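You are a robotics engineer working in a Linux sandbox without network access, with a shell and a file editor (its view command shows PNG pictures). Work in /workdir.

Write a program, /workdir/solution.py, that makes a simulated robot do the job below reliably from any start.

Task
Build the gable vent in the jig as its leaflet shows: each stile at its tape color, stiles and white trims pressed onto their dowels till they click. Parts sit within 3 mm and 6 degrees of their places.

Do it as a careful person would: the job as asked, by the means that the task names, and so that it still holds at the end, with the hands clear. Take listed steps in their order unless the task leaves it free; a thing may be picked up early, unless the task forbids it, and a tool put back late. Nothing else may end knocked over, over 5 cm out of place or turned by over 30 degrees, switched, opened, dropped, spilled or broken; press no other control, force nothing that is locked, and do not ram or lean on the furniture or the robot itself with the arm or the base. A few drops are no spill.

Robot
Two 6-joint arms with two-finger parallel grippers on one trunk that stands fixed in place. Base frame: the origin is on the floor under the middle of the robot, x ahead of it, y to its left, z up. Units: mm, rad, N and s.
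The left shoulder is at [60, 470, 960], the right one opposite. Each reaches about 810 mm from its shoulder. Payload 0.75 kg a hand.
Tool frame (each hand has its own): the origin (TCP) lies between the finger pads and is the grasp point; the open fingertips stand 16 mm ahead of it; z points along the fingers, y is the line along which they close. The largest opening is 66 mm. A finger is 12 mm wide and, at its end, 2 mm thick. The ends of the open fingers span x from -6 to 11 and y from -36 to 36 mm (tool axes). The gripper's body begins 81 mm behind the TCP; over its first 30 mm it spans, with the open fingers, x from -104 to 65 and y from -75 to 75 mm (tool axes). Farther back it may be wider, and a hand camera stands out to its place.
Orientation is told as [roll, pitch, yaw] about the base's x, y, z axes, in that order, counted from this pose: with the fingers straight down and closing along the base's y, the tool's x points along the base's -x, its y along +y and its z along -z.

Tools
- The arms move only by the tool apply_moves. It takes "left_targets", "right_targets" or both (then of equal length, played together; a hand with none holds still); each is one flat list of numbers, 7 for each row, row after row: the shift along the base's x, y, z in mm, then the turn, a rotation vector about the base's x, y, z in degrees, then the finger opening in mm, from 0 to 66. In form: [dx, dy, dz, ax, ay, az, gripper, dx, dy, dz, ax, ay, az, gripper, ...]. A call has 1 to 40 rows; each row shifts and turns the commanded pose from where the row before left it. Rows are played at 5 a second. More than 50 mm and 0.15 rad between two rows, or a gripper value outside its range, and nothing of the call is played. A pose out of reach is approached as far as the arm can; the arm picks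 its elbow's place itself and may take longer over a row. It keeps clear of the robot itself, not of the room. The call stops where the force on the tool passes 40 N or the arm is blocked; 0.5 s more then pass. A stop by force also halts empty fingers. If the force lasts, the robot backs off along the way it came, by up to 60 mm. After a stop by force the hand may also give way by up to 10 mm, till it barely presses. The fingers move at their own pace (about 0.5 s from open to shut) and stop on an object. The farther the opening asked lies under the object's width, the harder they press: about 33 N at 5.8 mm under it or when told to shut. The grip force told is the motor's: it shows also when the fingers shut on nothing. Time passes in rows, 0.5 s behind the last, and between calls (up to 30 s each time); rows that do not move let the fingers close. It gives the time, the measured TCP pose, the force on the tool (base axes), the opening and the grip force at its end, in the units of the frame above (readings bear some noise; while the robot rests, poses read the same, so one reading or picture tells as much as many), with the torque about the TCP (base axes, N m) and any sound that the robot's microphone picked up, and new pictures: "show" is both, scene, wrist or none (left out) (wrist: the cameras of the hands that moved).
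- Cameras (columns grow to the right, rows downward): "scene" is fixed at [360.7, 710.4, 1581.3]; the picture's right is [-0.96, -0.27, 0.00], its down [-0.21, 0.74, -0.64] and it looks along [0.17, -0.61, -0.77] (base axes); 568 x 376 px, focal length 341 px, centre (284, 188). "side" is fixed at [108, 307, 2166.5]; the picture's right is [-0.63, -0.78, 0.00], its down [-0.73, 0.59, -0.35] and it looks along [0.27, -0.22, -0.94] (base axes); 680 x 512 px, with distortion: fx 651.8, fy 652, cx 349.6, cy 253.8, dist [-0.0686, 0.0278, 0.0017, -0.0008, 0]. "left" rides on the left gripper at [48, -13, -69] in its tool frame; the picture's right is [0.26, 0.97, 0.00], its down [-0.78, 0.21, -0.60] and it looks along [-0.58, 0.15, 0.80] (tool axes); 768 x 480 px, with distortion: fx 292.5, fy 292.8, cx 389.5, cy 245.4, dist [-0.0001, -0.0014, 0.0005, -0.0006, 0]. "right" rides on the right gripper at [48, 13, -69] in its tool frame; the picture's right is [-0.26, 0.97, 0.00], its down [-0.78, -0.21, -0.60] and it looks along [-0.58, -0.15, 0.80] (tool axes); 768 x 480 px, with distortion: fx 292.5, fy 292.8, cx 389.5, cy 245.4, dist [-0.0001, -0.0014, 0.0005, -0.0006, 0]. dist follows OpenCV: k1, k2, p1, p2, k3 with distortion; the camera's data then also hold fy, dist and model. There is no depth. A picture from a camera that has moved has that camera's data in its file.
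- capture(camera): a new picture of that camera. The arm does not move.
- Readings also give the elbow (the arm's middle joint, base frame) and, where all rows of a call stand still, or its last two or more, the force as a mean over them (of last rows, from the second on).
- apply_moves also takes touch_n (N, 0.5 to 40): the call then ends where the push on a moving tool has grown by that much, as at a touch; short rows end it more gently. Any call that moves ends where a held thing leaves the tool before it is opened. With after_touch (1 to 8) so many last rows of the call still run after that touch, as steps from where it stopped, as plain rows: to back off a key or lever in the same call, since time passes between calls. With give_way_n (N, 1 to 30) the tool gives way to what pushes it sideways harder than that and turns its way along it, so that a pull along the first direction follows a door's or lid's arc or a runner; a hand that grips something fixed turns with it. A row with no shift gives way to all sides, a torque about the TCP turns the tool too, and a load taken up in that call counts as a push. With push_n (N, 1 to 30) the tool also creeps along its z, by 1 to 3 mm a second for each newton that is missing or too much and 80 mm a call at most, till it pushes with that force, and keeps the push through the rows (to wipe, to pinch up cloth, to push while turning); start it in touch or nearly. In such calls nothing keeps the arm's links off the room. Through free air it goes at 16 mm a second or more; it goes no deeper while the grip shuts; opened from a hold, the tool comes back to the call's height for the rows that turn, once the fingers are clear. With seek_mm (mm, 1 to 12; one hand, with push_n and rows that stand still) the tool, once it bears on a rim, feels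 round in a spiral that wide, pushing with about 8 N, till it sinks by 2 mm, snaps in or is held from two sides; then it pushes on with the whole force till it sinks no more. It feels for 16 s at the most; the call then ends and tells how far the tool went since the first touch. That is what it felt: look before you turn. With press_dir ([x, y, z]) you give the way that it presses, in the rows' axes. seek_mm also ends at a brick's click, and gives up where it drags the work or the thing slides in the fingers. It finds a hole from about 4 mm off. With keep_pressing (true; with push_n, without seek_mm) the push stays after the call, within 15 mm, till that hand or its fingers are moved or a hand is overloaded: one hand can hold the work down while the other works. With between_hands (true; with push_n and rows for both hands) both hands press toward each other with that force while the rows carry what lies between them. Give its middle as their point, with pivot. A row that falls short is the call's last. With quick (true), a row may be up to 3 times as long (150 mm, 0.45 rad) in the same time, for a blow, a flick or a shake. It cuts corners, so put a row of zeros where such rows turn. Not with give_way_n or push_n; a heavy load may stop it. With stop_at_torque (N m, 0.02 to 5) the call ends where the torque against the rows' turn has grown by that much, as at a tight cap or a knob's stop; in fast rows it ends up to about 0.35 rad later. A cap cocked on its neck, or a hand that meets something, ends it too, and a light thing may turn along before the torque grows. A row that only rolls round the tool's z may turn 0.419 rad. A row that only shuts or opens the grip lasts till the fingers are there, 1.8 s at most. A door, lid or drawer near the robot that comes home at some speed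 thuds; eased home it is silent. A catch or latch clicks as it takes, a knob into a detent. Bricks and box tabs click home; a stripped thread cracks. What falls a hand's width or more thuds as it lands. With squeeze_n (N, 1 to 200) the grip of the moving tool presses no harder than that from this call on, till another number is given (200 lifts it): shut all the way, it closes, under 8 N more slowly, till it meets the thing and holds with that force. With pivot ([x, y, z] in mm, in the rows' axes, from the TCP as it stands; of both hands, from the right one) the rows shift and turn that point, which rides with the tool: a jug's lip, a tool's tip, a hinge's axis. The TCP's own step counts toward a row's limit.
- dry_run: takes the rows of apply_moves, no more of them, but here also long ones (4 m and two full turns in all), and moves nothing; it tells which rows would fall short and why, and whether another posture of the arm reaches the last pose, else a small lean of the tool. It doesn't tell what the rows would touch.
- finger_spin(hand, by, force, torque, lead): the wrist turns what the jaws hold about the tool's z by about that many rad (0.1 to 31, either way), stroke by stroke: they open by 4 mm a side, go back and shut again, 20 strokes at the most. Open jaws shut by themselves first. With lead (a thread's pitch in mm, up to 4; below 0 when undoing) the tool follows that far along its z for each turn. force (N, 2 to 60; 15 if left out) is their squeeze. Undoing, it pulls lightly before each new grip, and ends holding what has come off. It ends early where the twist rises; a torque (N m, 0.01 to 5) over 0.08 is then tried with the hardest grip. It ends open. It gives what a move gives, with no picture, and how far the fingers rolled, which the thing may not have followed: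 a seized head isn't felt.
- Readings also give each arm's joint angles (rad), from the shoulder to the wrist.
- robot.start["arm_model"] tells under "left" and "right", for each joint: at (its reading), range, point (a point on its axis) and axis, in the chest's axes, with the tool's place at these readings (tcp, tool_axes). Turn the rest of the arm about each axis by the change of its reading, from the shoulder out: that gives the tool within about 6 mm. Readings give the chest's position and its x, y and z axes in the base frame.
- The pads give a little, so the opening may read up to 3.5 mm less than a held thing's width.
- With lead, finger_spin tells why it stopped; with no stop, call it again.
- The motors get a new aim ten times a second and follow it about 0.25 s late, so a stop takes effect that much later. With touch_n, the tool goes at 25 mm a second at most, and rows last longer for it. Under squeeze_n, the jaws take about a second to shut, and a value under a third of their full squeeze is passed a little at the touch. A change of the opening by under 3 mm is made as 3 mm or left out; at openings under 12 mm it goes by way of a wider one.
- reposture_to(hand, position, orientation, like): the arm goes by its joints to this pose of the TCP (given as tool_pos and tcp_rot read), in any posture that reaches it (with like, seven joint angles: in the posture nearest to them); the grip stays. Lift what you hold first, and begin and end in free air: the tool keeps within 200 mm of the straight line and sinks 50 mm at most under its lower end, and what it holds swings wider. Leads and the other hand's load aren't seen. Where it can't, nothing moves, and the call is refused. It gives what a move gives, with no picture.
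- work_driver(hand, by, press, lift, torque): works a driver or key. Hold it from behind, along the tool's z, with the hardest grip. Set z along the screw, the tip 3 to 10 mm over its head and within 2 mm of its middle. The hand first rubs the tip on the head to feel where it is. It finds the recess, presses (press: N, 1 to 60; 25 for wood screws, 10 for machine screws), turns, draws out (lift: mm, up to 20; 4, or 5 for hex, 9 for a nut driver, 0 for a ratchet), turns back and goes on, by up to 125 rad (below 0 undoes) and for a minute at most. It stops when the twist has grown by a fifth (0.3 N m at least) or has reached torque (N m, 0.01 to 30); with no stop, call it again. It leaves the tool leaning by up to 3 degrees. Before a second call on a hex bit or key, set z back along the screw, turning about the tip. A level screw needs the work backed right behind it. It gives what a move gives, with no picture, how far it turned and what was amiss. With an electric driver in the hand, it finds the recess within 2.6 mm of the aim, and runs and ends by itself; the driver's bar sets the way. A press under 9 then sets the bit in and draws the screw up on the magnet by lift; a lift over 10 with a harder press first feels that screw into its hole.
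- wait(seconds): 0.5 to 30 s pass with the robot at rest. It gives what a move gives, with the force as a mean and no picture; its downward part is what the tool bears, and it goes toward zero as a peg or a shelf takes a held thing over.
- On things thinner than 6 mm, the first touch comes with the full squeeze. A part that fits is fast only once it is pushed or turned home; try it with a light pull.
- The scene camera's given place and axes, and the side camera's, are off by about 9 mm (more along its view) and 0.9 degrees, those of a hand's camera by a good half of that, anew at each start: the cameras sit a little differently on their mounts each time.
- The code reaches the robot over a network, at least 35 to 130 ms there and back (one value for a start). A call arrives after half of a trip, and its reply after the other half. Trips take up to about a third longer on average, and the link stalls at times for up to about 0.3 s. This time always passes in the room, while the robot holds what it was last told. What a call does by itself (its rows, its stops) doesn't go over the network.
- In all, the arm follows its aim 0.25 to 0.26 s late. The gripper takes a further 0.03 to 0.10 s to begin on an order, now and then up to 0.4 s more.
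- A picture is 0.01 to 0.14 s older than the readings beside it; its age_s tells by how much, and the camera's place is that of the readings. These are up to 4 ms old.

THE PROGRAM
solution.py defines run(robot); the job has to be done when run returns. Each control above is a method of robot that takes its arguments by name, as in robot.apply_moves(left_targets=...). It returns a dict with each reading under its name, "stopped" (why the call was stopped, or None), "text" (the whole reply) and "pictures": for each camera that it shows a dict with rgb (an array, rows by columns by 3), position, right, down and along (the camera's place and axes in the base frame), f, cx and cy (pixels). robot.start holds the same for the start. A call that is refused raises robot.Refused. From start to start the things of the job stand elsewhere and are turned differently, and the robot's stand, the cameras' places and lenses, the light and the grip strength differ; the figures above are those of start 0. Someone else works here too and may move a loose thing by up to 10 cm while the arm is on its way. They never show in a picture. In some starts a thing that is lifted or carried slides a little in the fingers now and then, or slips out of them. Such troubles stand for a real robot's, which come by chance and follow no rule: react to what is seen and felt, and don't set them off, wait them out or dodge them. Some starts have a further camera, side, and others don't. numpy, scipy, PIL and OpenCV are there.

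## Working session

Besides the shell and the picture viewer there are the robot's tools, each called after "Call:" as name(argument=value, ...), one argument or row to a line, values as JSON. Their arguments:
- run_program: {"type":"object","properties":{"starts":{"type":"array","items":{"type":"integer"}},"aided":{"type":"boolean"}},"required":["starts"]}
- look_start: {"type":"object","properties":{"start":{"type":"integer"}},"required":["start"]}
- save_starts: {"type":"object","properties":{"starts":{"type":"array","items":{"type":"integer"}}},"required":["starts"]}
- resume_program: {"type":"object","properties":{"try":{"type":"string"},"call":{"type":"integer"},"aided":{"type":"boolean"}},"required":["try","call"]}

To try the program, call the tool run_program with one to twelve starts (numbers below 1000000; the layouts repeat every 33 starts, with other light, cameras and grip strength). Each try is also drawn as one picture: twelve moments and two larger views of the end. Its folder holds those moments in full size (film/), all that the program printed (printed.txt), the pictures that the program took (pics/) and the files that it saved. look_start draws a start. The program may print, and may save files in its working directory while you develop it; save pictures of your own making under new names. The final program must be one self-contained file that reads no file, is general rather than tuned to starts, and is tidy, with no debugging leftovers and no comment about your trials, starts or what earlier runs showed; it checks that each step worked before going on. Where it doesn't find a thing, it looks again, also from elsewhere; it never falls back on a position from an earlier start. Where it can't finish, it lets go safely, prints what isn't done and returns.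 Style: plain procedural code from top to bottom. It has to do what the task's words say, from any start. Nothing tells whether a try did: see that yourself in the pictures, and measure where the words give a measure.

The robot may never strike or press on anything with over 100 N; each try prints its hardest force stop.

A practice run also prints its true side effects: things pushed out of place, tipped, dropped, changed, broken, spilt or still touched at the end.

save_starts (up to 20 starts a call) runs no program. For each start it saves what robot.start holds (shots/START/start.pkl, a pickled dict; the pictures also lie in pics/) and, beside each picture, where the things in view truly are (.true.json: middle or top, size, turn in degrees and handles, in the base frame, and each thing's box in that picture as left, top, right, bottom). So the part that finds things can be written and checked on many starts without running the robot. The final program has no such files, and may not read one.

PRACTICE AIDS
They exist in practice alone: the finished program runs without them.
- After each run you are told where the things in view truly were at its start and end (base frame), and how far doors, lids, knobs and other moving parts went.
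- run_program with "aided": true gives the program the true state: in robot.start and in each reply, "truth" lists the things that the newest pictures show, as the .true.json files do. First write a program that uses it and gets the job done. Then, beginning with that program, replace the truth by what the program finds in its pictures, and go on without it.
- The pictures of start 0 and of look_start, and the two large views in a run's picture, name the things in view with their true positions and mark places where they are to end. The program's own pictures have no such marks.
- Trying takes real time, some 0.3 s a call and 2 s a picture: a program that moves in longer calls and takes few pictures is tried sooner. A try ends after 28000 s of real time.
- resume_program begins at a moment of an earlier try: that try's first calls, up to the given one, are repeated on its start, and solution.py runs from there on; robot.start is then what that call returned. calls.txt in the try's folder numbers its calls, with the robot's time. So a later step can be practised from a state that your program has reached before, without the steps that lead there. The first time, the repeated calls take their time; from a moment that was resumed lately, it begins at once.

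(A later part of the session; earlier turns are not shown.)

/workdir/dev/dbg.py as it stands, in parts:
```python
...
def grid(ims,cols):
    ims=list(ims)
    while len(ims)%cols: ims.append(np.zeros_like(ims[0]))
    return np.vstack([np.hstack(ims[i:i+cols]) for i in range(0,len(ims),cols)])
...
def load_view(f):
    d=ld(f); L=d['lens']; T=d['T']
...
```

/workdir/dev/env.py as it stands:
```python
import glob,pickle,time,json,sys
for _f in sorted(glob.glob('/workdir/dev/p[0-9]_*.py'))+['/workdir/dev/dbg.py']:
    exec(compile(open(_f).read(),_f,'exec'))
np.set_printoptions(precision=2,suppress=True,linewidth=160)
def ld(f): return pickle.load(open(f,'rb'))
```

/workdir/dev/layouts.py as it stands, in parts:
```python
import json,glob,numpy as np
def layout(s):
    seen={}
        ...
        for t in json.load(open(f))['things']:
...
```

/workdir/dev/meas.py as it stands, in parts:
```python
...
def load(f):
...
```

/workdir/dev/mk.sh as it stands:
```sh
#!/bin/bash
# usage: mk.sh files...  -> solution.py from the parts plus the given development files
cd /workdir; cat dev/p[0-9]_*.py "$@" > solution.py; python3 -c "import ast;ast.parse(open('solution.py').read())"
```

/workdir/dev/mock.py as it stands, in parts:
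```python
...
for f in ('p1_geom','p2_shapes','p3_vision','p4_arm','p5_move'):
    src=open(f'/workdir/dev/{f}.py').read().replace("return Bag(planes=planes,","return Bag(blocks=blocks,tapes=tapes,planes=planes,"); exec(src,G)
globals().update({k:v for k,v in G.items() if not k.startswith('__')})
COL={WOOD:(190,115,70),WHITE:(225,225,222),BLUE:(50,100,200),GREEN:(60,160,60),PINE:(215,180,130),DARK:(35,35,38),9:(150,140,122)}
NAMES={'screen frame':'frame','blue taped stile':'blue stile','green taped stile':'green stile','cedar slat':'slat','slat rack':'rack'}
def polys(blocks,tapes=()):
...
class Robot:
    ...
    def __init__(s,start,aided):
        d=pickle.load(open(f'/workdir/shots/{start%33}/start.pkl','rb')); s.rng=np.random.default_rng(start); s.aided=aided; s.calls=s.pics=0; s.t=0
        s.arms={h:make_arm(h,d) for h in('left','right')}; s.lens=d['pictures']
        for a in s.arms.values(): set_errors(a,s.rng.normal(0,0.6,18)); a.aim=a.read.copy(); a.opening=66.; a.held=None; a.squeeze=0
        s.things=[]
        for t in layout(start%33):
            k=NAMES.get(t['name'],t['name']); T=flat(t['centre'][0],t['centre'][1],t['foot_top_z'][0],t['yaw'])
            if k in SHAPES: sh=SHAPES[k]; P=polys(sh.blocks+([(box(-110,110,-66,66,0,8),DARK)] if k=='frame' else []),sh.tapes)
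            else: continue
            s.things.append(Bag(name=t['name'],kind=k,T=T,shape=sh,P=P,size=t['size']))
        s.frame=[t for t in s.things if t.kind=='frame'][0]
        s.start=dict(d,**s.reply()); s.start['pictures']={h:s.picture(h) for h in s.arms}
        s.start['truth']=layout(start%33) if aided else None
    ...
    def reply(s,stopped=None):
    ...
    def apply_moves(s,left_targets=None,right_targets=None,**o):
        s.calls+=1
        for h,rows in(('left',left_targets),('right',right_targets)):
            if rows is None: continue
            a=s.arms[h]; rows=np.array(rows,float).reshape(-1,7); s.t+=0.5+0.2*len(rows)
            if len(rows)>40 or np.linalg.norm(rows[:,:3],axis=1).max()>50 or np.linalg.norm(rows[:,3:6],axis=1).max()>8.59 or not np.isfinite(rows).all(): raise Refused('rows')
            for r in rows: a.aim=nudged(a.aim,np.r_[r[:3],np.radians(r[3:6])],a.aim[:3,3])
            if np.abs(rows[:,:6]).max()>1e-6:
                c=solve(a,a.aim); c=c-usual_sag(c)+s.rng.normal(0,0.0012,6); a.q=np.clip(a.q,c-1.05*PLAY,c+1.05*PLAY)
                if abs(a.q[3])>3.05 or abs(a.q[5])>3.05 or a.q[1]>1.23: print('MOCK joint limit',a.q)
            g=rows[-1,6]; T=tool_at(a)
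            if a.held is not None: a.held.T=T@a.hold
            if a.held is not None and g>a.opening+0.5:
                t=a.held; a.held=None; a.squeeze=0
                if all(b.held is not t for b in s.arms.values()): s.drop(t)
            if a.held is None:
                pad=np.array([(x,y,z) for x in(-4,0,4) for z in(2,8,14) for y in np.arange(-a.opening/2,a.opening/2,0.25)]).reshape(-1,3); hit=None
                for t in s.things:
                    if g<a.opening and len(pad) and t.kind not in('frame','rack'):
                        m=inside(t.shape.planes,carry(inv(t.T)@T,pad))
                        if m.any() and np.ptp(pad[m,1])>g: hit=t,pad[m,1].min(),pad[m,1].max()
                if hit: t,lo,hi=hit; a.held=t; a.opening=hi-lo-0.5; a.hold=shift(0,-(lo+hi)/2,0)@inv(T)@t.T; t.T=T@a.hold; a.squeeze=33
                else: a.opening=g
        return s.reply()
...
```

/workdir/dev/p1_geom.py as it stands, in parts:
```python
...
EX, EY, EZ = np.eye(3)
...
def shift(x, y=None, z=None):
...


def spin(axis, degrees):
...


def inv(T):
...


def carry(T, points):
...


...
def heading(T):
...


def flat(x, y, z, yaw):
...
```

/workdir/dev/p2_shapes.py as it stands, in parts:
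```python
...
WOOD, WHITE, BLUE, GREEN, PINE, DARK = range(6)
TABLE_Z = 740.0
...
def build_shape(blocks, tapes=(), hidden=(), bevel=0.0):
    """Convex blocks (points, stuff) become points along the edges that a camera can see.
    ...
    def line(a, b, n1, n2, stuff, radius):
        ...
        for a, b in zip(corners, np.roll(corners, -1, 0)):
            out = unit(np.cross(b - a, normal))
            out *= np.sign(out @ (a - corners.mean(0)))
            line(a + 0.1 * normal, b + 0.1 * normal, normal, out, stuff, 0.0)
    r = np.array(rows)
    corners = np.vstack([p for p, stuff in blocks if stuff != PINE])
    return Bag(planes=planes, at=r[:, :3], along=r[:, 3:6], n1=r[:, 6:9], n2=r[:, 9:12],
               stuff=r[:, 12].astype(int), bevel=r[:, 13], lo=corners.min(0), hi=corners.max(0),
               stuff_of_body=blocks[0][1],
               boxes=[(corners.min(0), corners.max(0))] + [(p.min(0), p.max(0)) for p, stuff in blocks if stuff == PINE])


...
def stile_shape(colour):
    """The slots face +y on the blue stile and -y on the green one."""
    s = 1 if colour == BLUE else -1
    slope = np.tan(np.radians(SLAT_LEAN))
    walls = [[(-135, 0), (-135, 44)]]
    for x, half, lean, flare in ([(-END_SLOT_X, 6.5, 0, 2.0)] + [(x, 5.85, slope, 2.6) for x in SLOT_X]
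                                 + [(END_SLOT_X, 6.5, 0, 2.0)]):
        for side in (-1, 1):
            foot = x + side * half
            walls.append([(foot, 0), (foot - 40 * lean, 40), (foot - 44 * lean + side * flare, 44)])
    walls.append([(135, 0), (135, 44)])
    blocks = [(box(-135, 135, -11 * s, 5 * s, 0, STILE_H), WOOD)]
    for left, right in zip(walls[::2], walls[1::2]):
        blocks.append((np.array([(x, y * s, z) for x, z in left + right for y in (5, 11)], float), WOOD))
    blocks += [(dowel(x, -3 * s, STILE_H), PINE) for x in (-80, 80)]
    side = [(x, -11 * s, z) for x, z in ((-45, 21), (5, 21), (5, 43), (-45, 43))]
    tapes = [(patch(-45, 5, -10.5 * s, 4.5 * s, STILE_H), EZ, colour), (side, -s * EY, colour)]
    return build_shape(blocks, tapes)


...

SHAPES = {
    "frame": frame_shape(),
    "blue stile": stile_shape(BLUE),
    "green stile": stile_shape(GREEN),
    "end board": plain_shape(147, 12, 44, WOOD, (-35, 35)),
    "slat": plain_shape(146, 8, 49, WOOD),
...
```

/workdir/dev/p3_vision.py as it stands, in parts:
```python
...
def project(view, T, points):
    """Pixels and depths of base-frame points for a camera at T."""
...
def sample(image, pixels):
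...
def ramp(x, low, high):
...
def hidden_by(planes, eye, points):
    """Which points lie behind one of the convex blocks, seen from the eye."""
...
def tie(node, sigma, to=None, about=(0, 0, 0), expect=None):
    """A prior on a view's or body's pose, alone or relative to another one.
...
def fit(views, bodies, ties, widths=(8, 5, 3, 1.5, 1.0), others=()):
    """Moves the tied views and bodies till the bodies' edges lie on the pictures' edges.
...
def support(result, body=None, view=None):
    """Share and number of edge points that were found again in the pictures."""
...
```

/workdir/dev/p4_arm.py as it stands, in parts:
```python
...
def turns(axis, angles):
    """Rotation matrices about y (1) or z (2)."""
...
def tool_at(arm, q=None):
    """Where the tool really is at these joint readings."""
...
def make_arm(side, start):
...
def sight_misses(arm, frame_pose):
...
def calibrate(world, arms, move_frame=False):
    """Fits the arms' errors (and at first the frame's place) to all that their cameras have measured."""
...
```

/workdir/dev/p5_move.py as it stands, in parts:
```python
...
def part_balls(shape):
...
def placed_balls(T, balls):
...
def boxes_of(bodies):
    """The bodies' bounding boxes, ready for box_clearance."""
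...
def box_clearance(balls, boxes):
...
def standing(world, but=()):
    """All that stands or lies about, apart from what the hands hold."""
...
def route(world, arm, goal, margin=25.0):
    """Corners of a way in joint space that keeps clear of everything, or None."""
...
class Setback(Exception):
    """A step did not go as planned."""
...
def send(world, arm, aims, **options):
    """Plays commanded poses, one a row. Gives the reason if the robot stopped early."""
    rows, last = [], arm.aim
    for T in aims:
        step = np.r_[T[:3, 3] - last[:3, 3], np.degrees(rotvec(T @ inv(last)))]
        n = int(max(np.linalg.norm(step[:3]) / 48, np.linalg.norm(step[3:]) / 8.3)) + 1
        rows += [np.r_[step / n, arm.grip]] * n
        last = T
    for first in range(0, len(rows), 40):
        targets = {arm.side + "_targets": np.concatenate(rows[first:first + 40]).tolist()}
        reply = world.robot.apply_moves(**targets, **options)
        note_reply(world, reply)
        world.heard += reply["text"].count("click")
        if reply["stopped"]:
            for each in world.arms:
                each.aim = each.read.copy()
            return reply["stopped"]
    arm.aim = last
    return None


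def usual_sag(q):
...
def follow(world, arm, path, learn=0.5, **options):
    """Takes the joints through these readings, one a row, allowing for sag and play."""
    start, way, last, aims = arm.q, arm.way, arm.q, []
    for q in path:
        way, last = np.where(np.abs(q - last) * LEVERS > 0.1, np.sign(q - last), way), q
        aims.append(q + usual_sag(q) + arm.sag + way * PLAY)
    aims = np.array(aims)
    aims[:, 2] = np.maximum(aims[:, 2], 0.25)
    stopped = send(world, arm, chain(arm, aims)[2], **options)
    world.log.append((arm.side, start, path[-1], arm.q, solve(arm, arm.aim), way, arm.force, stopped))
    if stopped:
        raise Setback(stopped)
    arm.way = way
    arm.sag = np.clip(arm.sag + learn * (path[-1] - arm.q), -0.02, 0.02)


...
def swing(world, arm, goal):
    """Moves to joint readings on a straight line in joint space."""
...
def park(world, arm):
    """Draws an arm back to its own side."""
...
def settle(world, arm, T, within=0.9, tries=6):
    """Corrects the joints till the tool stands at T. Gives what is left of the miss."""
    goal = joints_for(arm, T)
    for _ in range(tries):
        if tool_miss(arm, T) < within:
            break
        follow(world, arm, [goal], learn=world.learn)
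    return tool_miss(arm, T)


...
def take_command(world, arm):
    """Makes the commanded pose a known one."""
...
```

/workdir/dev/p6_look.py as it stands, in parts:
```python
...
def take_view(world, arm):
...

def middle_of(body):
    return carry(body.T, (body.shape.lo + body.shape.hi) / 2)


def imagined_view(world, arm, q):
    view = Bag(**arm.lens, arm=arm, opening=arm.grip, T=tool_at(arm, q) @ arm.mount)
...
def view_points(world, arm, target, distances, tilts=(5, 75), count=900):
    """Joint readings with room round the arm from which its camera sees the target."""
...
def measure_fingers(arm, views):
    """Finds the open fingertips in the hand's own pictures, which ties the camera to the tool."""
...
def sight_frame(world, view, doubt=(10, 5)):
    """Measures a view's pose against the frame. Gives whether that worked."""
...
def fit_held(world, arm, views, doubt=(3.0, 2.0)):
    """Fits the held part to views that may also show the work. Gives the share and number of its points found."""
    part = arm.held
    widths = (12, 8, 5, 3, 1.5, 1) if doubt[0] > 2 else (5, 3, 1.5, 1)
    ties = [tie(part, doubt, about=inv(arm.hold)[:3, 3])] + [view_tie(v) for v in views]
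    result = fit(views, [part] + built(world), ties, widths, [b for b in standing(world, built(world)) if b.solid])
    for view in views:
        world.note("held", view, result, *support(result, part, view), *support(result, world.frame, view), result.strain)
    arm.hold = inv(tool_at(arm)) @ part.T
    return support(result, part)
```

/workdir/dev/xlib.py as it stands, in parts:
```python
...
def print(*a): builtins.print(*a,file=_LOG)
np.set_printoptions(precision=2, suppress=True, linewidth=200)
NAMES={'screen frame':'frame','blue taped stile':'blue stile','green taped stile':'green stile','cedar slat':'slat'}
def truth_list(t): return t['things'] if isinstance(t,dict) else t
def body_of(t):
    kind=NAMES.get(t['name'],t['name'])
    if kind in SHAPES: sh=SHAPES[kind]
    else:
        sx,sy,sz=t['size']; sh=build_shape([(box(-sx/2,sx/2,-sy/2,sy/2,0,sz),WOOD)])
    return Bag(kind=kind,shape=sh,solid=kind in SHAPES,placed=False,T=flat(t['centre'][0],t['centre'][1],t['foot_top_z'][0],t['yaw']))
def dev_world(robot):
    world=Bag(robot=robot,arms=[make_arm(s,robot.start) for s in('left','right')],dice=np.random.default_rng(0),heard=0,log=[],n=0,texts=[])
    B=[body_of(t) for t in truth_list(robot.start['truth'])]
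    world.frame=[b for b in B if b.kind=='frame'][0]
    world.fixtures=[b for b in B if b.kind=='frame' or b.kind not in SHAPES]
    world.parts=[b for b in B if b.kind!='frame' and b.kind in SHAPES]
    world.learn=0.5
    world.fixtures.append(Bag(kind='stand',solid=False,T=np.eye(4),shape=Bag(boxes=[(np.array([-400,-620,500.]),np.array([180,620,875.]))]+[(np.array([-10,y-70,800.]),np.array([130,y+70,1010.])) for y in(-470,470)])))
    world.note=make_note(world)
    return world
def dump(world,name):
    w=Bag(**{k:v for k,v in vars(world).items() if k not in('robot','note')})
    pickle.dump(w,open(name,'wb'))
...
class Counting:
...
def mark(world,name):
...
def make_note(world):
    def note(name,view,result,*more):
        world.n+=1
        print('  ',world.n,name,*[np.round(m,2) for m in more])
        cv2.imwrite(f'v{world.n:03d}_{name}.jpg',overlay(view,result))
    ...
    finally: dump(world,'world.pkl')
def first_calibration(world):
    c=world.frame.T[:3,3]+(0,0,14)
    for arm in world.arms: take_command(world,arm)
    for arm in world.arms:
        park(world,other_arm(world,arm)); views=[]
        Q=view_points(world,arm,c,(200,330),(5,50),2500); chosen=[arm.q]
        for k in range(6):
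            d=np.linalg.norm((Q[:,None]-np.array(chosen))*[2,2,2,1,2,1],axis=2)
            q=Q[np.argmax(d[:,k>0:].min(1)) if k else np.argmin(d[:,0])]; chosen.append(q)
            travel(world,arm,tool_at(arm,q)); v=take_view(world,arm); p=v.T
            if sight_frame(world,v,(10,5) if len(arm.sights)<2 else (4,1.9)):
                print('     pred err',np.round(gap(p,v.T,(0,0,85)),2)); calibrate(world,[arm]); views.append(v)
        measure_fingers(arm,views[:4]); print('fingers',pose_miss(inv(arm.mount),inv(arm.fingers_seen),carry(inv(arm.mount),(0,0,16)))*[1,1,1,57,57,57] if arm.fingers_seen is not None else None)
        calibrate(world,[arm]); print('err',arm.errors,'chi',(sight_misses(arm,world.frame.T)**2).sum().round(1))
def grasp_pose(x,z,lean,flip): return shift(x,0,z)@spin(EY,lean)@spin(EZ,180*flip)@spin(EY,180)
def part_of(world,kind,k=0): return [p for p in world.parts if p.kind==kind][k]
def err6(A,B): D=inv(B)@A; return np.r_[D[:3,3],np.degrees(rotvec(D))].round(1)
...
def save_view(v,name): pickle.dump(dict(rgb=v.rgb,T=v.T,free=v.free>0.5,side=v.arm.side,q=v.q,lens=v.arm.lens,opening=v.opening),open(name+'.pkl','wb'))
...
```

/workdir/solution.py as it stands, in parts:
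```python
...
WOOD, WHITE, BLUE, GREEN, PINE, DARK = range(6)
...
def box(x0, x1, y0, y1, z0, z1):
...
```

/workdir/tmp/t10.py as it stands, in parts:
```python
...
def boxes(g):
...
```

View /workdir/tmp/a.jpg

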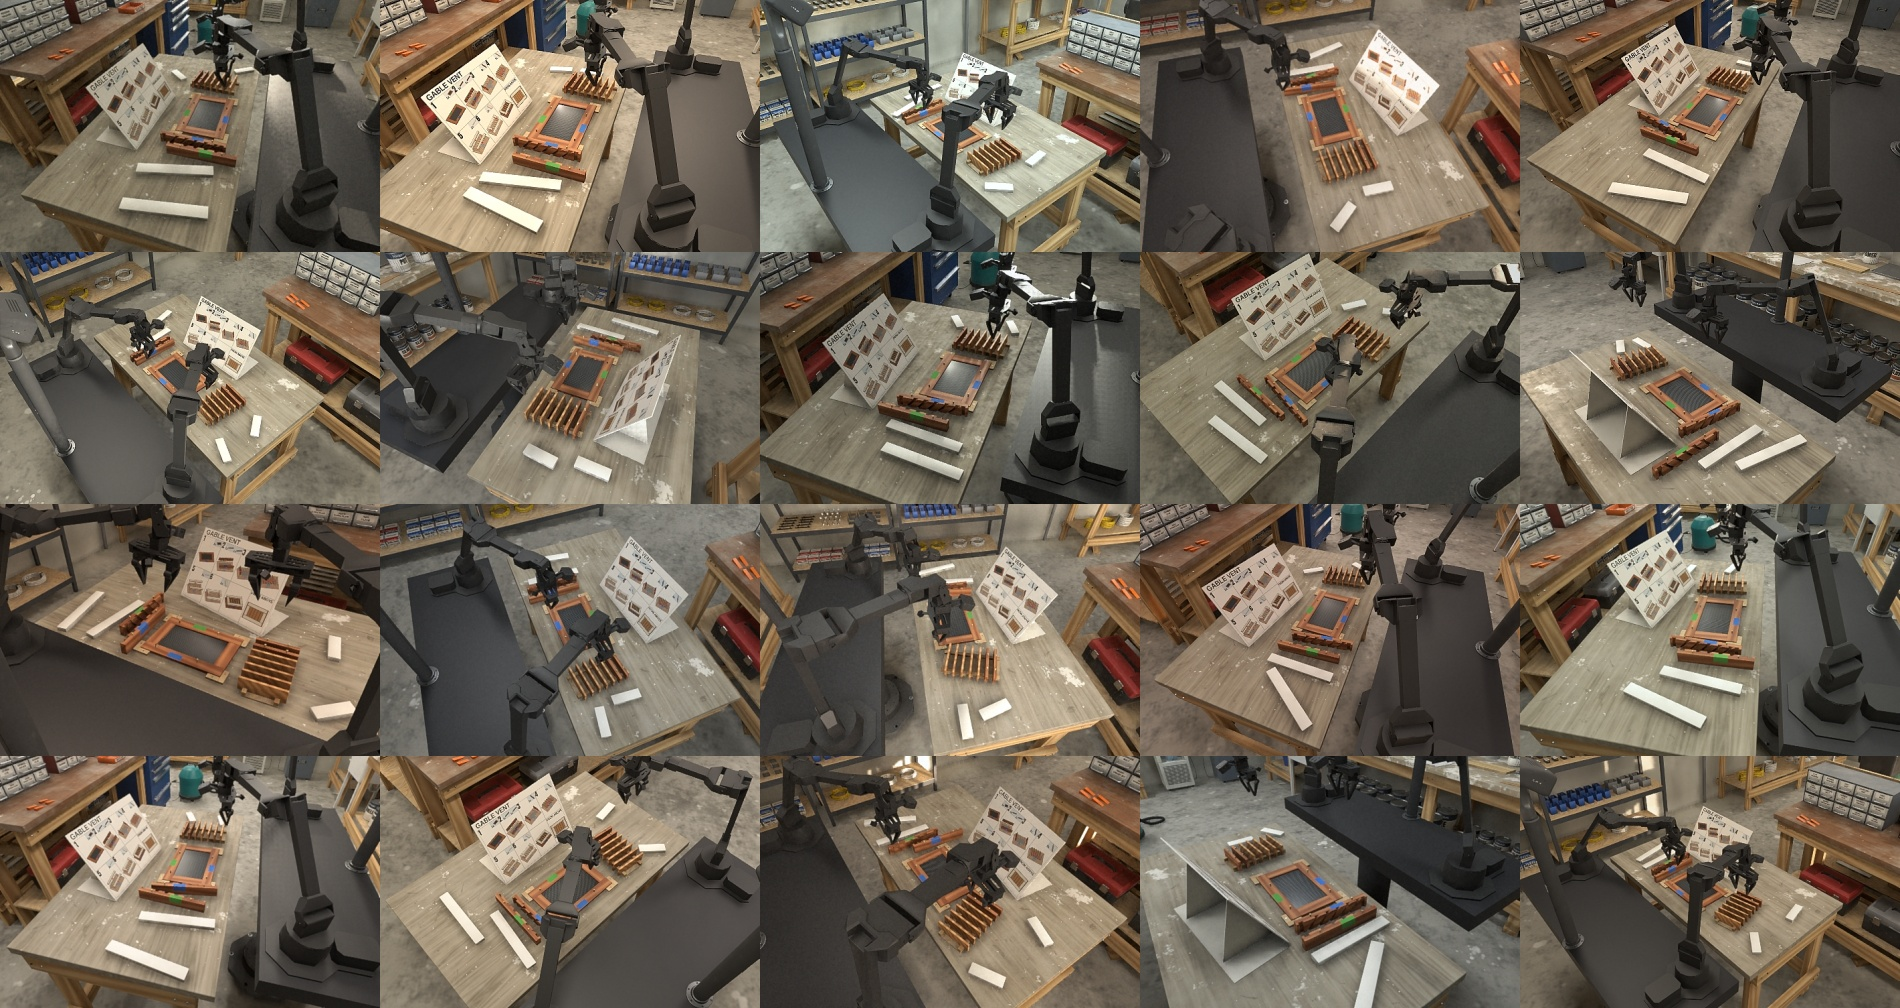

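```bash
cd /workdir; grep -h ">>" runs/01[0-6]*/log.txt | sed 's/^ *>> [0-9]* //' | cut -c1-230 | sort | uniq -c | sort -rn | head -8; python3 - <<'E'
import pickle,numpy as np
for s in (0,1,5,12,20,30):
    d=pickle.load(open(f'/workdir/shots/{s}/start.pkl','rb')); print(s,d['left_tool_pos'],d['right_tool_pos'],np.round(d['pictures']['left']['dist'],4),round(d['pictures']['left']['f']))
import sys; sys.path.insert(0,'/workdir/dev')
from layouts import layout
print([t for t in layout(7) if 'leaf' in t['name']])
E
cat > tmp/t24.py <<'E'
exec(open('/workdir/dev/env.py').read())
ims=[]
L=flat(698,-88,740,-96)
for f in ('rack03','rack06','fl04','fr01'):
    v=load_view(f'/workdir/runs/016_start7/{f}.pkl'); v.T=shift(0,0,-2)@v.T
    b=Bag(shape=build_shape([(box(-210,210,-96.5,96.5,0,265),WOOD)]),T=L); v.free[:]=1
    im=v.rgb[:,:,::-1].copy()
    px,d=project(v,v.T,carry(L,b.shape.at))
    for p in px[d>20]: cv2.circle(im,(int(p[0]),int(p[1])),1,(255,255,0),-1)
    ims.append(im)
im=ld('/workdir/shots/19/start.pkl')['pictures']['scene']['rgb'][60:260,:320,::-1]; ims.append(cv2.resize(im,(768,480),interpolation=cv2.INTER_CUBIC))
im=ld('/workdir/shots/10/start.pkl')['pictures']['scene']['rgb'][100:300,:320,::-1]; ims.append(cv2.resize(im,(768,480),interpolation=cv2.INTER_CUBIC))
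cv2.imwrite('/workdir/tmp/a.jpg',cv2.resize(grid(ims,3),None,fx=.75,fy=.75,interpolation=cv2.INTER_AREA))
E
python3 tmp/t24.py
```

```text
      1 heard: snap
0 [352.5, 13.9, 987.1] [359.0, -349.9, 1071.7] [-0.0001 -0.0014  0.0005 -0.0006  0.    ] 292
1 [349.0, 48.2, 985.8] [449.5, -310.2, 974.2] [-0.0001 -0.0014  0.0005 -0.0006  0.    ] 292
5 [350.0, 41.1, 1003.4] [355.7, -218.2, 1053.8] [-0.0001 -0.0014  0.0005 -0.0006  0.    ] 292
12 [345.9, 70.8, 1001.2] [413.1, -249.0, 1025.5] [-0.0001 -0.0014  0.0005 -0.0006  0.    ] 292
20 [351.0, 28.9, 992.2] [441.5, -343.9, 983.8] [-0.0001 -0.0014  0.0005 -0.0006  0.    ] 292
30 [280.3, 72.1, 1065.1] [262.6, -768.7, 959.6] [-0.0001 -0.0014  0.0005 -0.0006  0.    ] 292
[{'name': 'gable vent leaflet', 'centre': [698.0, -88.0, 873.0], 'size': [420.0, 193.0, 265.0], 'yaw': -96.0, 'tilt': 0, 'foot_top_z': [740.0, 1005.0], 'box': [-10, 240, 397, 496]}]
```

View /workdir/tmp/a.jpg

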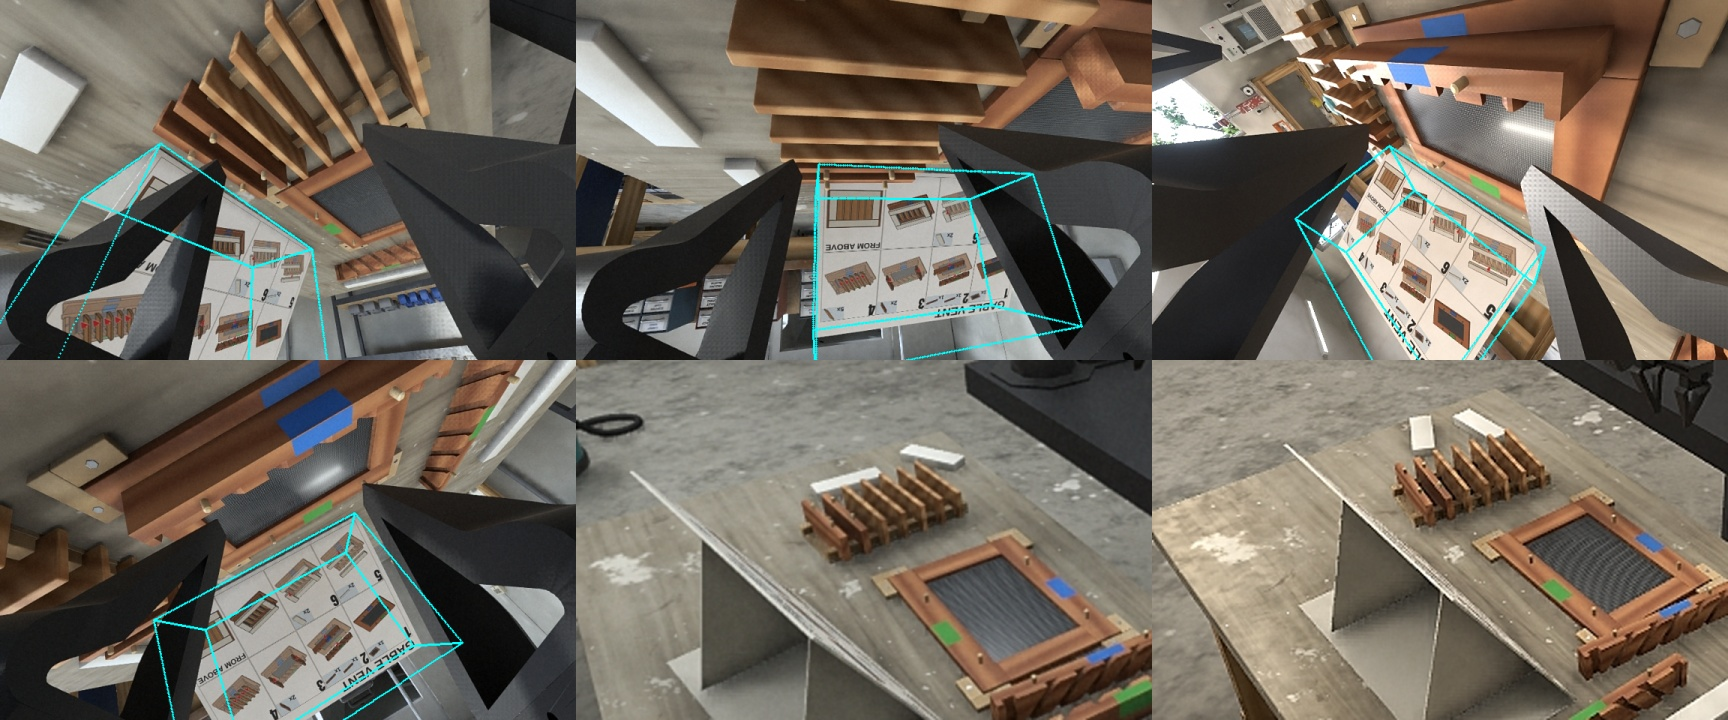

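```bash
cd /workdir; python3 - <<'E'
import re
p='dev/p2_shapes.py'; s=open(p).read()
s=s.replace("stuff_of_body=blocks[0][1],","material=blocks[0][1], blocks=[p for p, stuff in blocks if stuff != PINE],")
s=s.replace('''SHAPES = {
''','''def rack_shape():
    blocks = [(box(-55, 55, -125, 125, 0, 6), WOOD)]
    for x in (-42, 42):
        blocks += [(box(x - 6, x + 6, max(y - 12, -125), min(y + 12, 125), 6, 20), WOOD) for y in range(-119, 120, 34)]
    return build_shape(blocks)


def leaflet_shape():
    """The printed sheet leans back; its origin is the middle of its lower edge."""
    shape = build_shape([(np.array([(x, y + d, z) for x in (-210, 210) for y, z in ((0, 2), (151, 264)) for d in (0, 3)]), WHITE)])
    shape.boxes = [(np.array([-210, 0.57 * z, 0]), np.array([210, 195, z + 38])) for z in range(0, 230, 38)]
    return shape


SHAPES = {
    "rack": rack_shape(),
    "leaflet": leaflet_shape(),
''')
s=s.rstrip()+'''


def make_body(kind, T=None):
    return Bag(kind=kind, shape=SHAPES[kind], T=np.eye(4) if T is None else T.copy(), solid=True, placed=False, rack=None)


def make_zone(*boxes):
    """A room to keep out of, given as (x0, x1, y0, y1, z0, z1) boxes."""
    return Bag(kind="zone", T=np.eye(4), solid=False,
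               shape=Bag(boxes=[(np.array(b[::2], float), np.array(b[1::2], float)) for b in boxes]))


def corners_of(body):
    return carry(body.T, box(*np.column_stack([body.shape.lo, body.shape.hi]).ravel()))


def middle_of(body):
    return carry(body.T, (body.shape.lo + body.shape.hi) / 2)
'''
open(p,'w').write(s)
p='dev/p6_look.py'; s=open(p).read()
s=s.replace('''def middle_of(body):
    return carry(body.T, (body.shape.lo + body.shape.hi) / 2)


''','')
s=re.sub(r'(\n *world\.note\(.*\))',r'\1  #dev',s)
s=s.replace("    for view in views:\n        world.note","    for view in views:  #dev\n        world.note")
open(p,'w').write(s)
p='dev/p5_move.py'; s=open(p).read()
s=s.replace('''world.heard += reply["text"].count("click")''','''world.snaps += sum(line.count("snap") + line.count("click") for line in reply["text"].splitlines() if line.startswith("heard"))''')
s=s.replace('''arm.force, stopped))''','''arm.force, stopped))  #dev''')
s=s.replace('''            return reply["stopped"]
''','''            return reply["stopped"]
        if "out of reach" in reply["text"]:
            take_command(world, arm)
            return "out of reach"
''')
s=s.replace("learn=world.learn","learn=0.5")
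open(p,'w').write(s)
p='dev/mock.py'; s=open(p).read()
s=s.replace('"return Bag(blocks=blocks,tapes=tapes,planes=planes,"','"return Bag(raw=blocks,tapes=tapes,planes=planes,"').replace("polys(sh.blocks+","polys(sh.raw+")
s=s.replace("            if k in SHAPES:","            if 'leaflet' in k: k='leaflet'; T=T@shift(0,-96.5,0)\n            if k in SHAPES:")
s=s.replace("sh.tapes)\n","sh.tapes); P=[(a,b,8 if k=='rack' else c) for a,b,c in P]\n").replace("9:(150,140,122)","9:(150,140,122),8:(140,110,75)").replace("not in('frame','rack')","not in('frame','rack','leaflet')")
open(p,'w').write(s)
E
cat > dev/p7_find.py <<'E'


# ---------------------------------------------------------------- finding things

TABLE_AREA = (230.0, 900.0, -760.0, 760.0)
RACK_LOAD = ("slat",) * 5 + ("end board",) * 2


def edge_field(image, floor):
    """The edges of an image as doubled-angle vectors that level off at length 1."""
    gx, gy = (cv2.Sobel(image, cv2.CV_32F, *d, scale=0.125).reshape(image.shape[:2] + (-1,)) for d in ((1, 0), (0, 1)))
    a, b = (gx * gx - gy * gy).sum(2), 2 * (gx * gy).sum(2)
    return np.dstack([a, b]) / (np.hypot(a, b) + floor ** 2)[..., None]


def overhead(views, z, area, material, cell):
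    """Edges and material on a level plane as seen from straight above, averaged over the views."""
    x, y = np.meshgrid(np.arange(area[0], area[1], cell), np.arange(area[2], area[3], cell))
    points = np.dstack([x, y, np.full_like(x, z)])
    total, weights = np.zeros(x.shape + (3,), np.float32), np.zeros(x.shape, np.float32)
    for view in views:
        pixels, depth = project(view, view.T, points)
        seen = cv2.erode(((sample(view.free, pixels) > 0.99) & (depth > 40)).astype(np.uint8), np.ones((3, 3)))
        steep = (view.T[2, 3] - z) / np.linalg.norm(points - view.T[:3, 3], axis=2)
        weight = seen * ramp(steep, 0.3, 0.9) ** 2 * np.minimum(view.fx * cell / np.maximum(depth, 1), 1.5)
        if material == WOOD:
            stuff = sample(view.stuff[..., [WOOD, BLUE, GREEN]].sum(2).clip(0, 1), pixels)
            near = cv2.dilate(stuff, np.ones((3, 3)))
        else:
            near = sample(np.ascontiguousarray(view.stuff[..., WHITE]), pixels)
            light = sample(view.light, pixels)
            usual = cv2.GaussianBlur(light * near * seen, (0, 0), 45 / cell) / (cv2.GaussianBlur(near * seen, (0, 0), 45 / cell) + 1e-3)
            stuff = near * ramp(light - usual, 0.02, 0.25)
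            near = cv2.dilate(stuff, np.ones((5, 5)))
        field = edge_field(sample(view.feature, pixels), 0.04) * near[..., None]
        total += np.dstack([field, stuff]) * weight[..., None]
        weights += weight
    return total / (weights + 0.05)[..., None]


def overhead_pattern(outlines, yaw, cell, blur):
    """What `overhead` should show for flat outlines turned by yaw, scaled to give about 1 for a full match."""
    turned = [o @ spin(EZ, yaw)[:2, :2].T / cell for o in outlines]
    half = np.ceil(np.abs(np.vstack(turned)).max(0)).astype(int) + 8
    mask = np.zeros((2 * half[1] + 1, 2 * half[0] + 1), np.uint8)
    for o in turned:
        cv2.fillConvexPoly(mask, cv2.convexHull(((o + half) * 16).astype(np.int32)), 255, cv2.LINE_8, 4)
    mask = cv2.GaussianBlur(mask.astype(np.float32) / 255, (0, 0), 0.8)
    field = cv2.GaussianBlur(edge_field(mask, 0.2), (0, 0), blur)
    band = cv2.GaussianBlur(mask, (0, 0), blur) - cv2.GaussianBlur(mask, (0, 0), blur + 3)
    return np.dstack([field / np.linalg.norm(field, axis=2).sum(), band / np.abs(band).sum()]), half


def likely_moves(bodies, views, area, count, yaws=range(0, 180, 3), cell=2.5, blur=0.8):
    """Moves on the table that would bring these bodies, as one, to where the views show something like them."""
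    centre = np.mean([middle_of(b)[:2] for b in bodies], 0)
    outlines = [carry(b.T, block)[:, :2] - centre for b in bodies for block in b.shape.blocks]
    z = np.mean([corners_of(b)[:, 2].max() for b in bodies])
    rim = np.linalg.norm(np.vstack(outlines), axis=1).max() + 10 * cell
    area = np.array(area) + rim * np.array([-1, 1, -1, 1])
    image = overhead(views, z, area, bodies[0].shape.material, cell)
    found = []
    for yaw in yaws:
        pattern, half = overhead_pattern(outlines, yaw, cell, blur)
        score = cv2.matchTemplate(image, pattern, cv2.TM_CCORR)
        for row, column in np.argwhere((score == cv2.dilate(score, np.ones((9, 9)))) & (score > 0.15)):
            found.append((float(score[row, column]), area[0] + cell * (column + half[0]), area[2] + cell * (row + half[1]), yaw))
    best = []
    for score, x, y, yaw in sorted(found, reverse=True):
        if len(best) < count and all(np.hypot(x - b[1], y - b[2]) > 22 or abs((yaw - b[3] + 90) % 180 - 90) > 20 for b in best):
            best.append((score, x, y, yaw))
    return [(score, flat(x, y, 0, yaw) @ shift(-centre[0], -centre[1], 0)) for score, x, y, yaw in best]


def half_turn(bodies):
    centre = np.mean([middle_of(b) for b in bodies], 0)
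    return shift(centre) @ spin(EZ, 180) @ shift(-centre)


def best_views(views, point, count=4):
    """The views that show a point from nearest."""
    rated = []
    for view in views:
        pixels, depth = project(view, view.T, point + 40 * np.vstack([np.eye(3)[:2], -np.eye(3)[:2], np.zeros(3)]))
        rated.append((sample(view.free, pixels[:, None])[:, 0] * (depth > 40)).mean() / np.linalg.norm(point - view.T[:3, 3]))
    return [views[i] for i in np.argsort(rated)[::-1][:count] if rated[i] > 0]


def stuff_share(result, body, stuff):
    """Share of a body's edge points of one stuff that were found again."""
    hits = [e.hit[e.stuff == stuff] > 0.12 for e in result.edges if e.body is body]
    return np.concatenate(hits + [np.zeros(1)]).mean()


def face_share(views, body, others):
    """Share of a body's visible faces that the views show in its material."""
    shape, good = body.shape, []
    spots = shape.lo + (shape.hi - shape.lo) * (0.15 + 0.7 * np.array(
        [(x, y, z) for x in np.linspace(0, 1, 15) for y in (0, 0.5, 1) for z in (0, 0.5, 1)]))
    for view in views:
        points = carry(body.T, spots)
        for other in others:
            points = points[~hidden_by(other.shape.planes, carry(inv(other.T), view.T[:3, 3]), carry(inv(other.T), points))]
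        if len(points):
            pixels, depth = project(view, view.T, points[:, None])
            stuff = sample(view.stuff[..., [WOOD, BLUE, GREEN] if shape.material == WOOD else [WHITE] * 3].max(2), pixels)
            good += list(stuff[(sample(view.free, pixels) > 0.99) & (depth > 15)] > 0.5)
    return np.mean(good) if good else 0.0


def resting_poses(kind):
    """The ways in which a part can lie on the table, the usual one first."""
    shape = SHAPES[kind]
    rolls = {"slat": (90,), "end board": (90, 0)}.get(kind, (0, 90, -90) if "stile" in kind else (0, 90))
    poses = [spin(EX, roll) @ shift(-(shape.lo + shape.hi) / 2) for roll in rolls]
    return [shift(0, 0, TABLE_Z - corners_of(make_body(kind, T))[:, 2].min()) @ T for T in poses]


def overlap(a, b):
    """How deep (mm) the middle parts of two bodies reach into each other."""
    return -box_clearance(placed_balls(a.T, part_balls(a.shape)) * (1, 1, 1, 0.87), boxes_of([b]))


def search_part(world, kind, views, area, rests, count=3):
    """The best matches for a part of this kind, as (share of edges found, number found, pose)."""
    others = [b for b in standing(world) if b.solid]
    matches = []
    for rest in rests:
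        part = make_body(kind, rest)
        for _, move in likely_moves([part], views, area, count + sum(p.kind[-4:] == kind[-4:] for p in world.parts)):
            for T in [move @ rest] + [move @ half_turn([make_body(kind, rest)]) @ rest] * (kind in ("blue stile", "green stile", "end board")):
                part.T = T
                near = best_views(views, middle_of(part))
                if not near or any(overlap(part, b) > 7 for b in others if b.kind not in ("frame", "leaflet")):
                    continue
                result = fit(near, [part], [tie(part, (6, 6, 6, 2, 2, 2))], (10, 6, 3, 1.5), others)
                share, found = support(result)
                tape = stuff_share(result, part, BLUE if kind == "blue stile" else GREEN) if "stile" in kind else 1.0
                faces = face_share(near, part, others)
                world.note("search", near[0], result, kind, middle_of(part), heading(part.T), _, share, found, tape, faces)  #dev
                if share > 0.45 and found > 60 and tape > 0.25 and faces > 0.8:
                    matches.append((share + 0.3 * tape, found, part.T))
    return sorted(matches, key=lambda m: -m[0])


def fit_rack(world, rack, load, views, widths=(10, 6, 3, 1.5)):
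    """Fits the rack by the parts that stand in it. Gives the smallest and the mean share of their edges found."""
    ties = [tie(rack, (8, 8, 1.5, 0.5, 0.5, 4))] + [tie(p, (2.5, 0.6, 0.5, 1, 0.3, 0.5), to=rack) for p in load]
    others = [rack] + [b for b in standing(world, load + [rack]) if b.solid]
    result = fit(views, load, ties, widths, others)
    shares = [support(result, p)[0] for p in load]
    world.note("rack", views[0], result, rack.T[:3, 3], heading(rack.T), np.array(shares), result.total)  #dev
    return min(shares), np.mean(shares)


def search_rack(world, rack, load, views, area):
    """Moves the rack and its load to where the views show them. Gives whether they were found."""
    group = load + [rack]
    start, best = [b.T for b in group], (0.0, [b.T for b in group])
    turn = half_turn(load)
    for _, move in likely_moves(load, views, area, 3):
        for way in (move, move @ turn):
            for body, T in zip(group, start):
                body.T = way @ T
            near = best_views(views, middle_of(rack))
            least, mean = fit_rack(world, rack, load, near) if near else (0, 0)
            if least > 0.4 and least + mean > best[0]:
                best = least + mean, [b.T for b in group]
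    for body, T in zip(group, best[1]):
        body.T = T
    return best[0] > 0


def search_leaflet(world, views):
    """The leaflet's pose: where its white border stands out most, behind the frame."""
    leaflet = make_body("leaflet")
    x, y, yaw = (a.ravel() for a in np.meshgrid(np.arange(120, 330, 10), np.arange(-300, 301, 10), np.arange(-120, -59, 4)))
    poses = np.tile(np.eye(4), (len(x), 1, 1))
    poses[:, :3, :3], poses[:, :3, 3] = turns(2, np.radians(yaw)), world.frame.T[:3, 3] + np.column_stack([x, y, 0 * x])
    rim = np.array([(u, v) for u in (-1, 1) for v in np.linspace(-0.9, 0.9, 7)] + [(u, v) for v in (-1, 1) for u in np.linspace(-0.9, 0.9, 7)])
    score = np.zeros(len(poses))
    for view in views:
        light = np.dstack([cv2.GaussianBlur(view.light, (0, 0), 2.5), view.stuff[..., WHITE], view.free])
        sides = []
        for grow in (-12, 12):
            up = 151 + rim[:, 1] * (151 + grow)
            spots = np.column_stack([rim[:, 0] * (210 + grow), 0.5 * up, 0.866 * up, 0 * up])
            pixels, depth = project(view, view.T, placed_balls(poses, spots)[..., :3])
            sides.append(sample(light, pixels) * (depth > 40)[..., None])
        inner, outer = sides
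        score += ((np.clip(inner[..., 0] - outer[..., 0], -0.25, 0.25) + 0.2 * (inner[..., 1] - 1))
                  * (np.minimum(inner[..., 2], outer[..., 2]) > 0.99)).sum(1)
    leaflet.T = poses[np.argmax(score)]
    near = best_views(views, middle_of(leaflet))
    result = fit(near, [leaflet], [tie(leaflet, (10, 10, 1, 1, 0.5, 4))], (14, 8, 5, 3, 2), [b for b in standing(world) if b.solid])
    world.note("leaflet", near[0], result, leaflet.T[:3, 3], heading(leaflet.T), score.max(), *support(result))  #dev
    return leaflet if support(result)[0] > 0.3 else None


# ---------------------------------------------------------------- getting to know the place

def look_from(world, arm, target, eye):
    """Takes a picture of the target from as near the wished place of the camera as the arm gets."""
    target = np.array(target, float)
    far = np.linalg.norm(eye - target)
    q = view_points(world, arm, target, (0.8 * far, 1.2 * far), (0, 60), 2500)
    miss = np.linalg.norm((tool_at(arm, q) @ arm.mount)[:, :3, 3] - eye, axis=1) + 12 * np.abs(q - arm.q).max(1)
    for goal in q[np.argsort(miss)[:5]]:
        corners = route(world, arm, goal)
        if corners is not None:
            for corner in corners:
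                swing(world, arm, corner)
            break
    return take_view(world, arm)


def spot_frame(world, view, area, yaws):
    """Looks for the frame in one view. Gives the pose that the frame seems to have in it, or None."""
    frame, best = make_body("frame", flat(0, 0, TABLE_Z, 0)), (0.0, None)
    told = view.T
    for _, move in likely_moves([frame], [view], area, 3, yaws, 4.0, 1.6):
        for yaw in (0, 180):
            frame.T, view.T = move @ flat(0, 0, TABLE_Z, yaw), told
            result = fit([view], [frame], [tie(view, (15, 4), about=carry(inv(told), frame.T[:3, 3]))], (20, 14, 8, 5, 3, 1.5, 1))
            share, count = support(result)
            tape = max(stuff_share(result, frame, BLUE), stuff_share(result, frame, GREEN))
            world.note("spot", view, result, frame.T[:3, 3], heading(frame.T), _, share, count, tape)  #dev
            if share > 0.55 and count > 150 and tape > 0.4 and result.total > best[0]:
                best = result.total, told @ inv(view.T) @ frame.T
    view.T = told
    return best[1]


def find_frame(world, arm):
    """Looks over the table till the frame shows."""
    side = 1 if arm.side == "left" else -1
    for x, y, back in ((500, 30, 130), (500, 30 + 120 * side, 60), (560, 30 - 100 * side, 200), (420, 30, 100), (540, 280 * side, 120)):
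        view = look_from(world, arm, (x, y, TABLE_Z), np.array([x - back, y + 130 * side, TABLE_Z + 370]))
        seen = spot_frame(world, view, (x - 220, x + 220, y - 300, y + 300), range(0, 180, 4))
        if seen is not None:
            world.frame.T = flat(seen[0, 3], seen[1, 3], TABLE_Z, heading(seen))
            return True
    return False


def learn_arm(world, arm, arms):
    """Measures an arm's errors from views of the frame in widely different postures."""
    centre = world.frame.T[:3, 3]
    options, chosen, views = view_points(world, arm, centre, (220, 340), (5, 48), 3000), [], []
    while len(views) < 6 and len(chosen) < 14:
        spread = np.linalg.norm((options[:, None] - np.array(chosen or [arm.q])) * (2, 2, 2, 1, 2, 1), axis=2).min(1)
        chosen.append(options[np.argmax(spread) if chosen else np.argmin(spread)])
        corners = route(world, arm, chosen[-1])
        if corners is None:
            continue
        for corner in corners:
            swing(world, arm, corner)
        view = take_view(world, arm)
        if len(views) < 2 or not sight_frame(world, view, (5, 2.5)):
            yaw = int(heading(world.frame.T))
            seen = spot_frame(world, view, np.repeat(world.frame.T[:2, 3], 2) + (-80, 80, -80, 80), range(yaw - 16, yaw + 17, 4))
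            if seen is None:
                continue
            view.T = world.frame.T @ inv(seen) @ view.T
            if not sight_frame(world, view, (5, 2.5)):
                continue
        views.append(view)
        calibrate(world, arms, move_frame=True)
    if len(views) < 4:
        raise Setback("the %s camera does not make out the frame" % arm.side)
    measure_fingers(arm, views[:4])
    calibrate(world, arms, move_frame=True)
    return views


def refresh(views):
    for view in views:
        view.T = tool_at(view.arm, view.q) @ view.arm.mount


def survey(world, arm, shuffle=0.0):
    """Pictures of an arm's side of the table."""
    side = 1 if arm.side == "left" else -1
    x, y = world.frame.T[:2, 3]
    near, far = y + side * 270, max(side * y + 400, 480) * side
    views = []
    for target, offset in (((x - 10, near), (-60, -110)), ((x + 70, near), (-30, 60)), ((x - 20, far), (-70, 110)),
                           ((x + 120, far), (-40, -40)), ((x + 40, (near + far) / 2), (-170, 0))):
        target = np.r_[target + shuffle * world.dice.normal(0, 60, 2), TABLE_Z + 20]
        views.append(look_from(world, arm, target, target + (offset[0], side * offset[1], 310)))
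    return views
E
cat > dev/x5.py <<'E'
def main(world):
    L,R=world.arms; truth=world.truth
    world.frame=make_body('frame',flat(500,0,740,-90)); world.parts=[]
    stand=make_zone((-400,180,-620,620,500,875),*[(-10,130,y-70,y+70,800,1010) for y in(-470,470)])
    world.fixtures=[stand,make_zone((230,1000,-800,800,700,830),(640,1000,-450,450,700,1020))]
    for arm in world.arms: take_command(world,arm)
    park(world,R)
    if not find_frame(world,L): print('NO FRAME'); return
    x,y=world.frame.T[:2,3]; print('frame',x,y,heading(world.frame.T))
    world.fixtures=[stand,world.frame,make_zone((230,1000,-800,800,700,810),(x+170,1000,y-400,y+400,700,880),(x+215,1000,y-400,y+400,700,1020))]
    V=learn_arm(world,L,[L]); V+=survey(world,L); park(world,L)
    V+=learn_arm(world,R,[L,R]); V+=survey(world,R); park(world,R); refresh(V)
    print('frame',world.frame.T[:3,3],heading(world.frame.T),'err',L.errors,R.errors,[(sight_misses(a,world.frame.T)**2).sum().round(1) for a in(L,R)])
    for k,v in enumerate(V): save_view(v,f'sv{k:02d}')
    mark(world,'surveyed')
E
python3 - <<'E'
p='/workdir/dev/xlib.py'; s=open(p).read()
i=s.index("def body_of(t):"); j=s.index("def dump(")
s=s[:i]+'''def dev_world(robot):
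    world=Bag(robot=robot,arms=[make_arm(s,robot.start) for s in('left','right')],dice=np.random.default_rng(0),snaps=0,log=[],n=0)
    world.truth=truth_list(robot.start['truth']) if robot.start.get('truth') else None
    world.note=make_note(world)
    return world
'''+s[j:]
s=s.replace("*[np.round(m,2) for m in more])","*[m if isinstance(m,str) else np.round(m,2) for m in more])")
s=s.replace("'cedar slat':'slat'}","'cedar slat':'slat','slat rack':'rack','gable vent leaflet':'leaflet'}")
i=s.index("def first_calibration"); j=s.index("def part_of(")
s=s[:i]+s[j:]
open(p,'w').write(s)
E
dev/mk.sh dev/xlib.py dev/x5.py; python3 dev/mock.py 7 a; cut -c1-200 tmp/mock7/log.txt | tail -42
```

```text
mock done: calls 55 pics 25 sim 132 cpu 8
   4 spot [ 464.9 -245.1  740. ] -88.0 0.42 0.4 102 0.0
   5 spot [ 432.9 -245.1  740. ] 88.0 0.42 0.39 95 0.0
   6 spot [ 432.9 -245.1  740. ] -92.0 0.42 0.38 95 0.0
frame 447.4614004682134 25.24199619646957 -89.08405972070588
   7 spot [448.36  18.14 740.  ] -89.0 0.68 0.69 247 0.92
   8 spot [448.36  18.14 740.  ] 91.0 0.68 0.42 144 0.0
   9 spot [448.36 -65.86 740.  ] -93.0 0.28 0.21 93 0.0
   10 spot [448.36 -65.86 740.  ] 87.0 0.28 0.21 94 0.0
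   11 spot [452.36 106.14 740.  ] -101.0 0.19 0.35 120 0.0
   12 spot [452.36 106.14 740.  ] 79.0 0.19 0.35 124 0.0
   13 sight 0.69 247 0.0
   14 spot [419.87  32.61 740.  ] -88.0 0.82 0.7 338 0.93
   15 spot [419.87  32.61 740.  ] 92.0 0.82 0.51 247 0.0
   16 spot [419.87 -43.39 740.  ] -92.0 0.31 0.19 88 0.0
   17 spot [419.87 -43.39 740.  ] 88.0 0.31 0.2 93 0.0
   18 spot [423.87 116.61 740.  ] -96.0 0.27 0.23 116 0.0
   19 spot [423.87 116.61 740.  ] 84.0 0.27 0.22 114 0.0
   20 sight 0.7 338 0.0
   21 sight 0.73 322 0.08
   22 sight 0.83 382 0.04
   23 sight 0.72 373 0.15
   24 sight 0.72 376 0.11
   25 spot [424.7   31.73 740.  ] -93.0 0.71 0.77 319 0.9
   26 spot [424.7   31.73 740.  ] 87.0 0.71 0.55 229 0.0
   27 spot [424.7  103.73 740.  ] -89.0 0.35 0.19 70 0.0
   28 spot [424.7  103.73 740.  ] 91.0 0.35 0.18 72 0.0
   29 spot [592.7   75.73 740.  ] -89.0 0.23 0.17 58 0.0
   30 spot [592.7   75.73 740.  ] 91.0 0.23 0.17 62 0.19
   31 sight 0.78 321 0.0
   32 spot [434.15  28.88 740.  ] -89.0 0.71 0.73 324 0.94
   33 spot [434.15  28.88 740.  ] 91.0 0.71 0.51 226 0.0
   34 spot [422.15 104.88 740.  ] -81.0 0.29 0.32 126 0.0
   35 spot [422.15 104.88 740.  ] 99.0 0.29 0.31 122 0.0
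   36 spot [430.15 -47.12 740.  ] -93.0 0.26 0.33 136 0.0
   37 spot [430.15 -47.12 740.  ] 87.0 0.26 0.35 142 0.0
   38 sight 0.73 324 0.0
   39 sight 0.71 332 0.2
   40 sight 0.72 317 0.4
   41 sight 0.77 343 0.04
   42 sight 0.66 262 0.04
frame [434.4   34.74 740.  ] -89.54184772168482 err [ 0.2   0.41 -0.33 -0.5  -0.37  0.07  0.13  0.67 -0.17 -0.38  0.29  0.22  0.01 -0.59 -0.03  0.38 -0.7  -0.31] [-0.2  -0.41 -1.34  0.09 -0.72  0.17  
MARK surveyed 57
```

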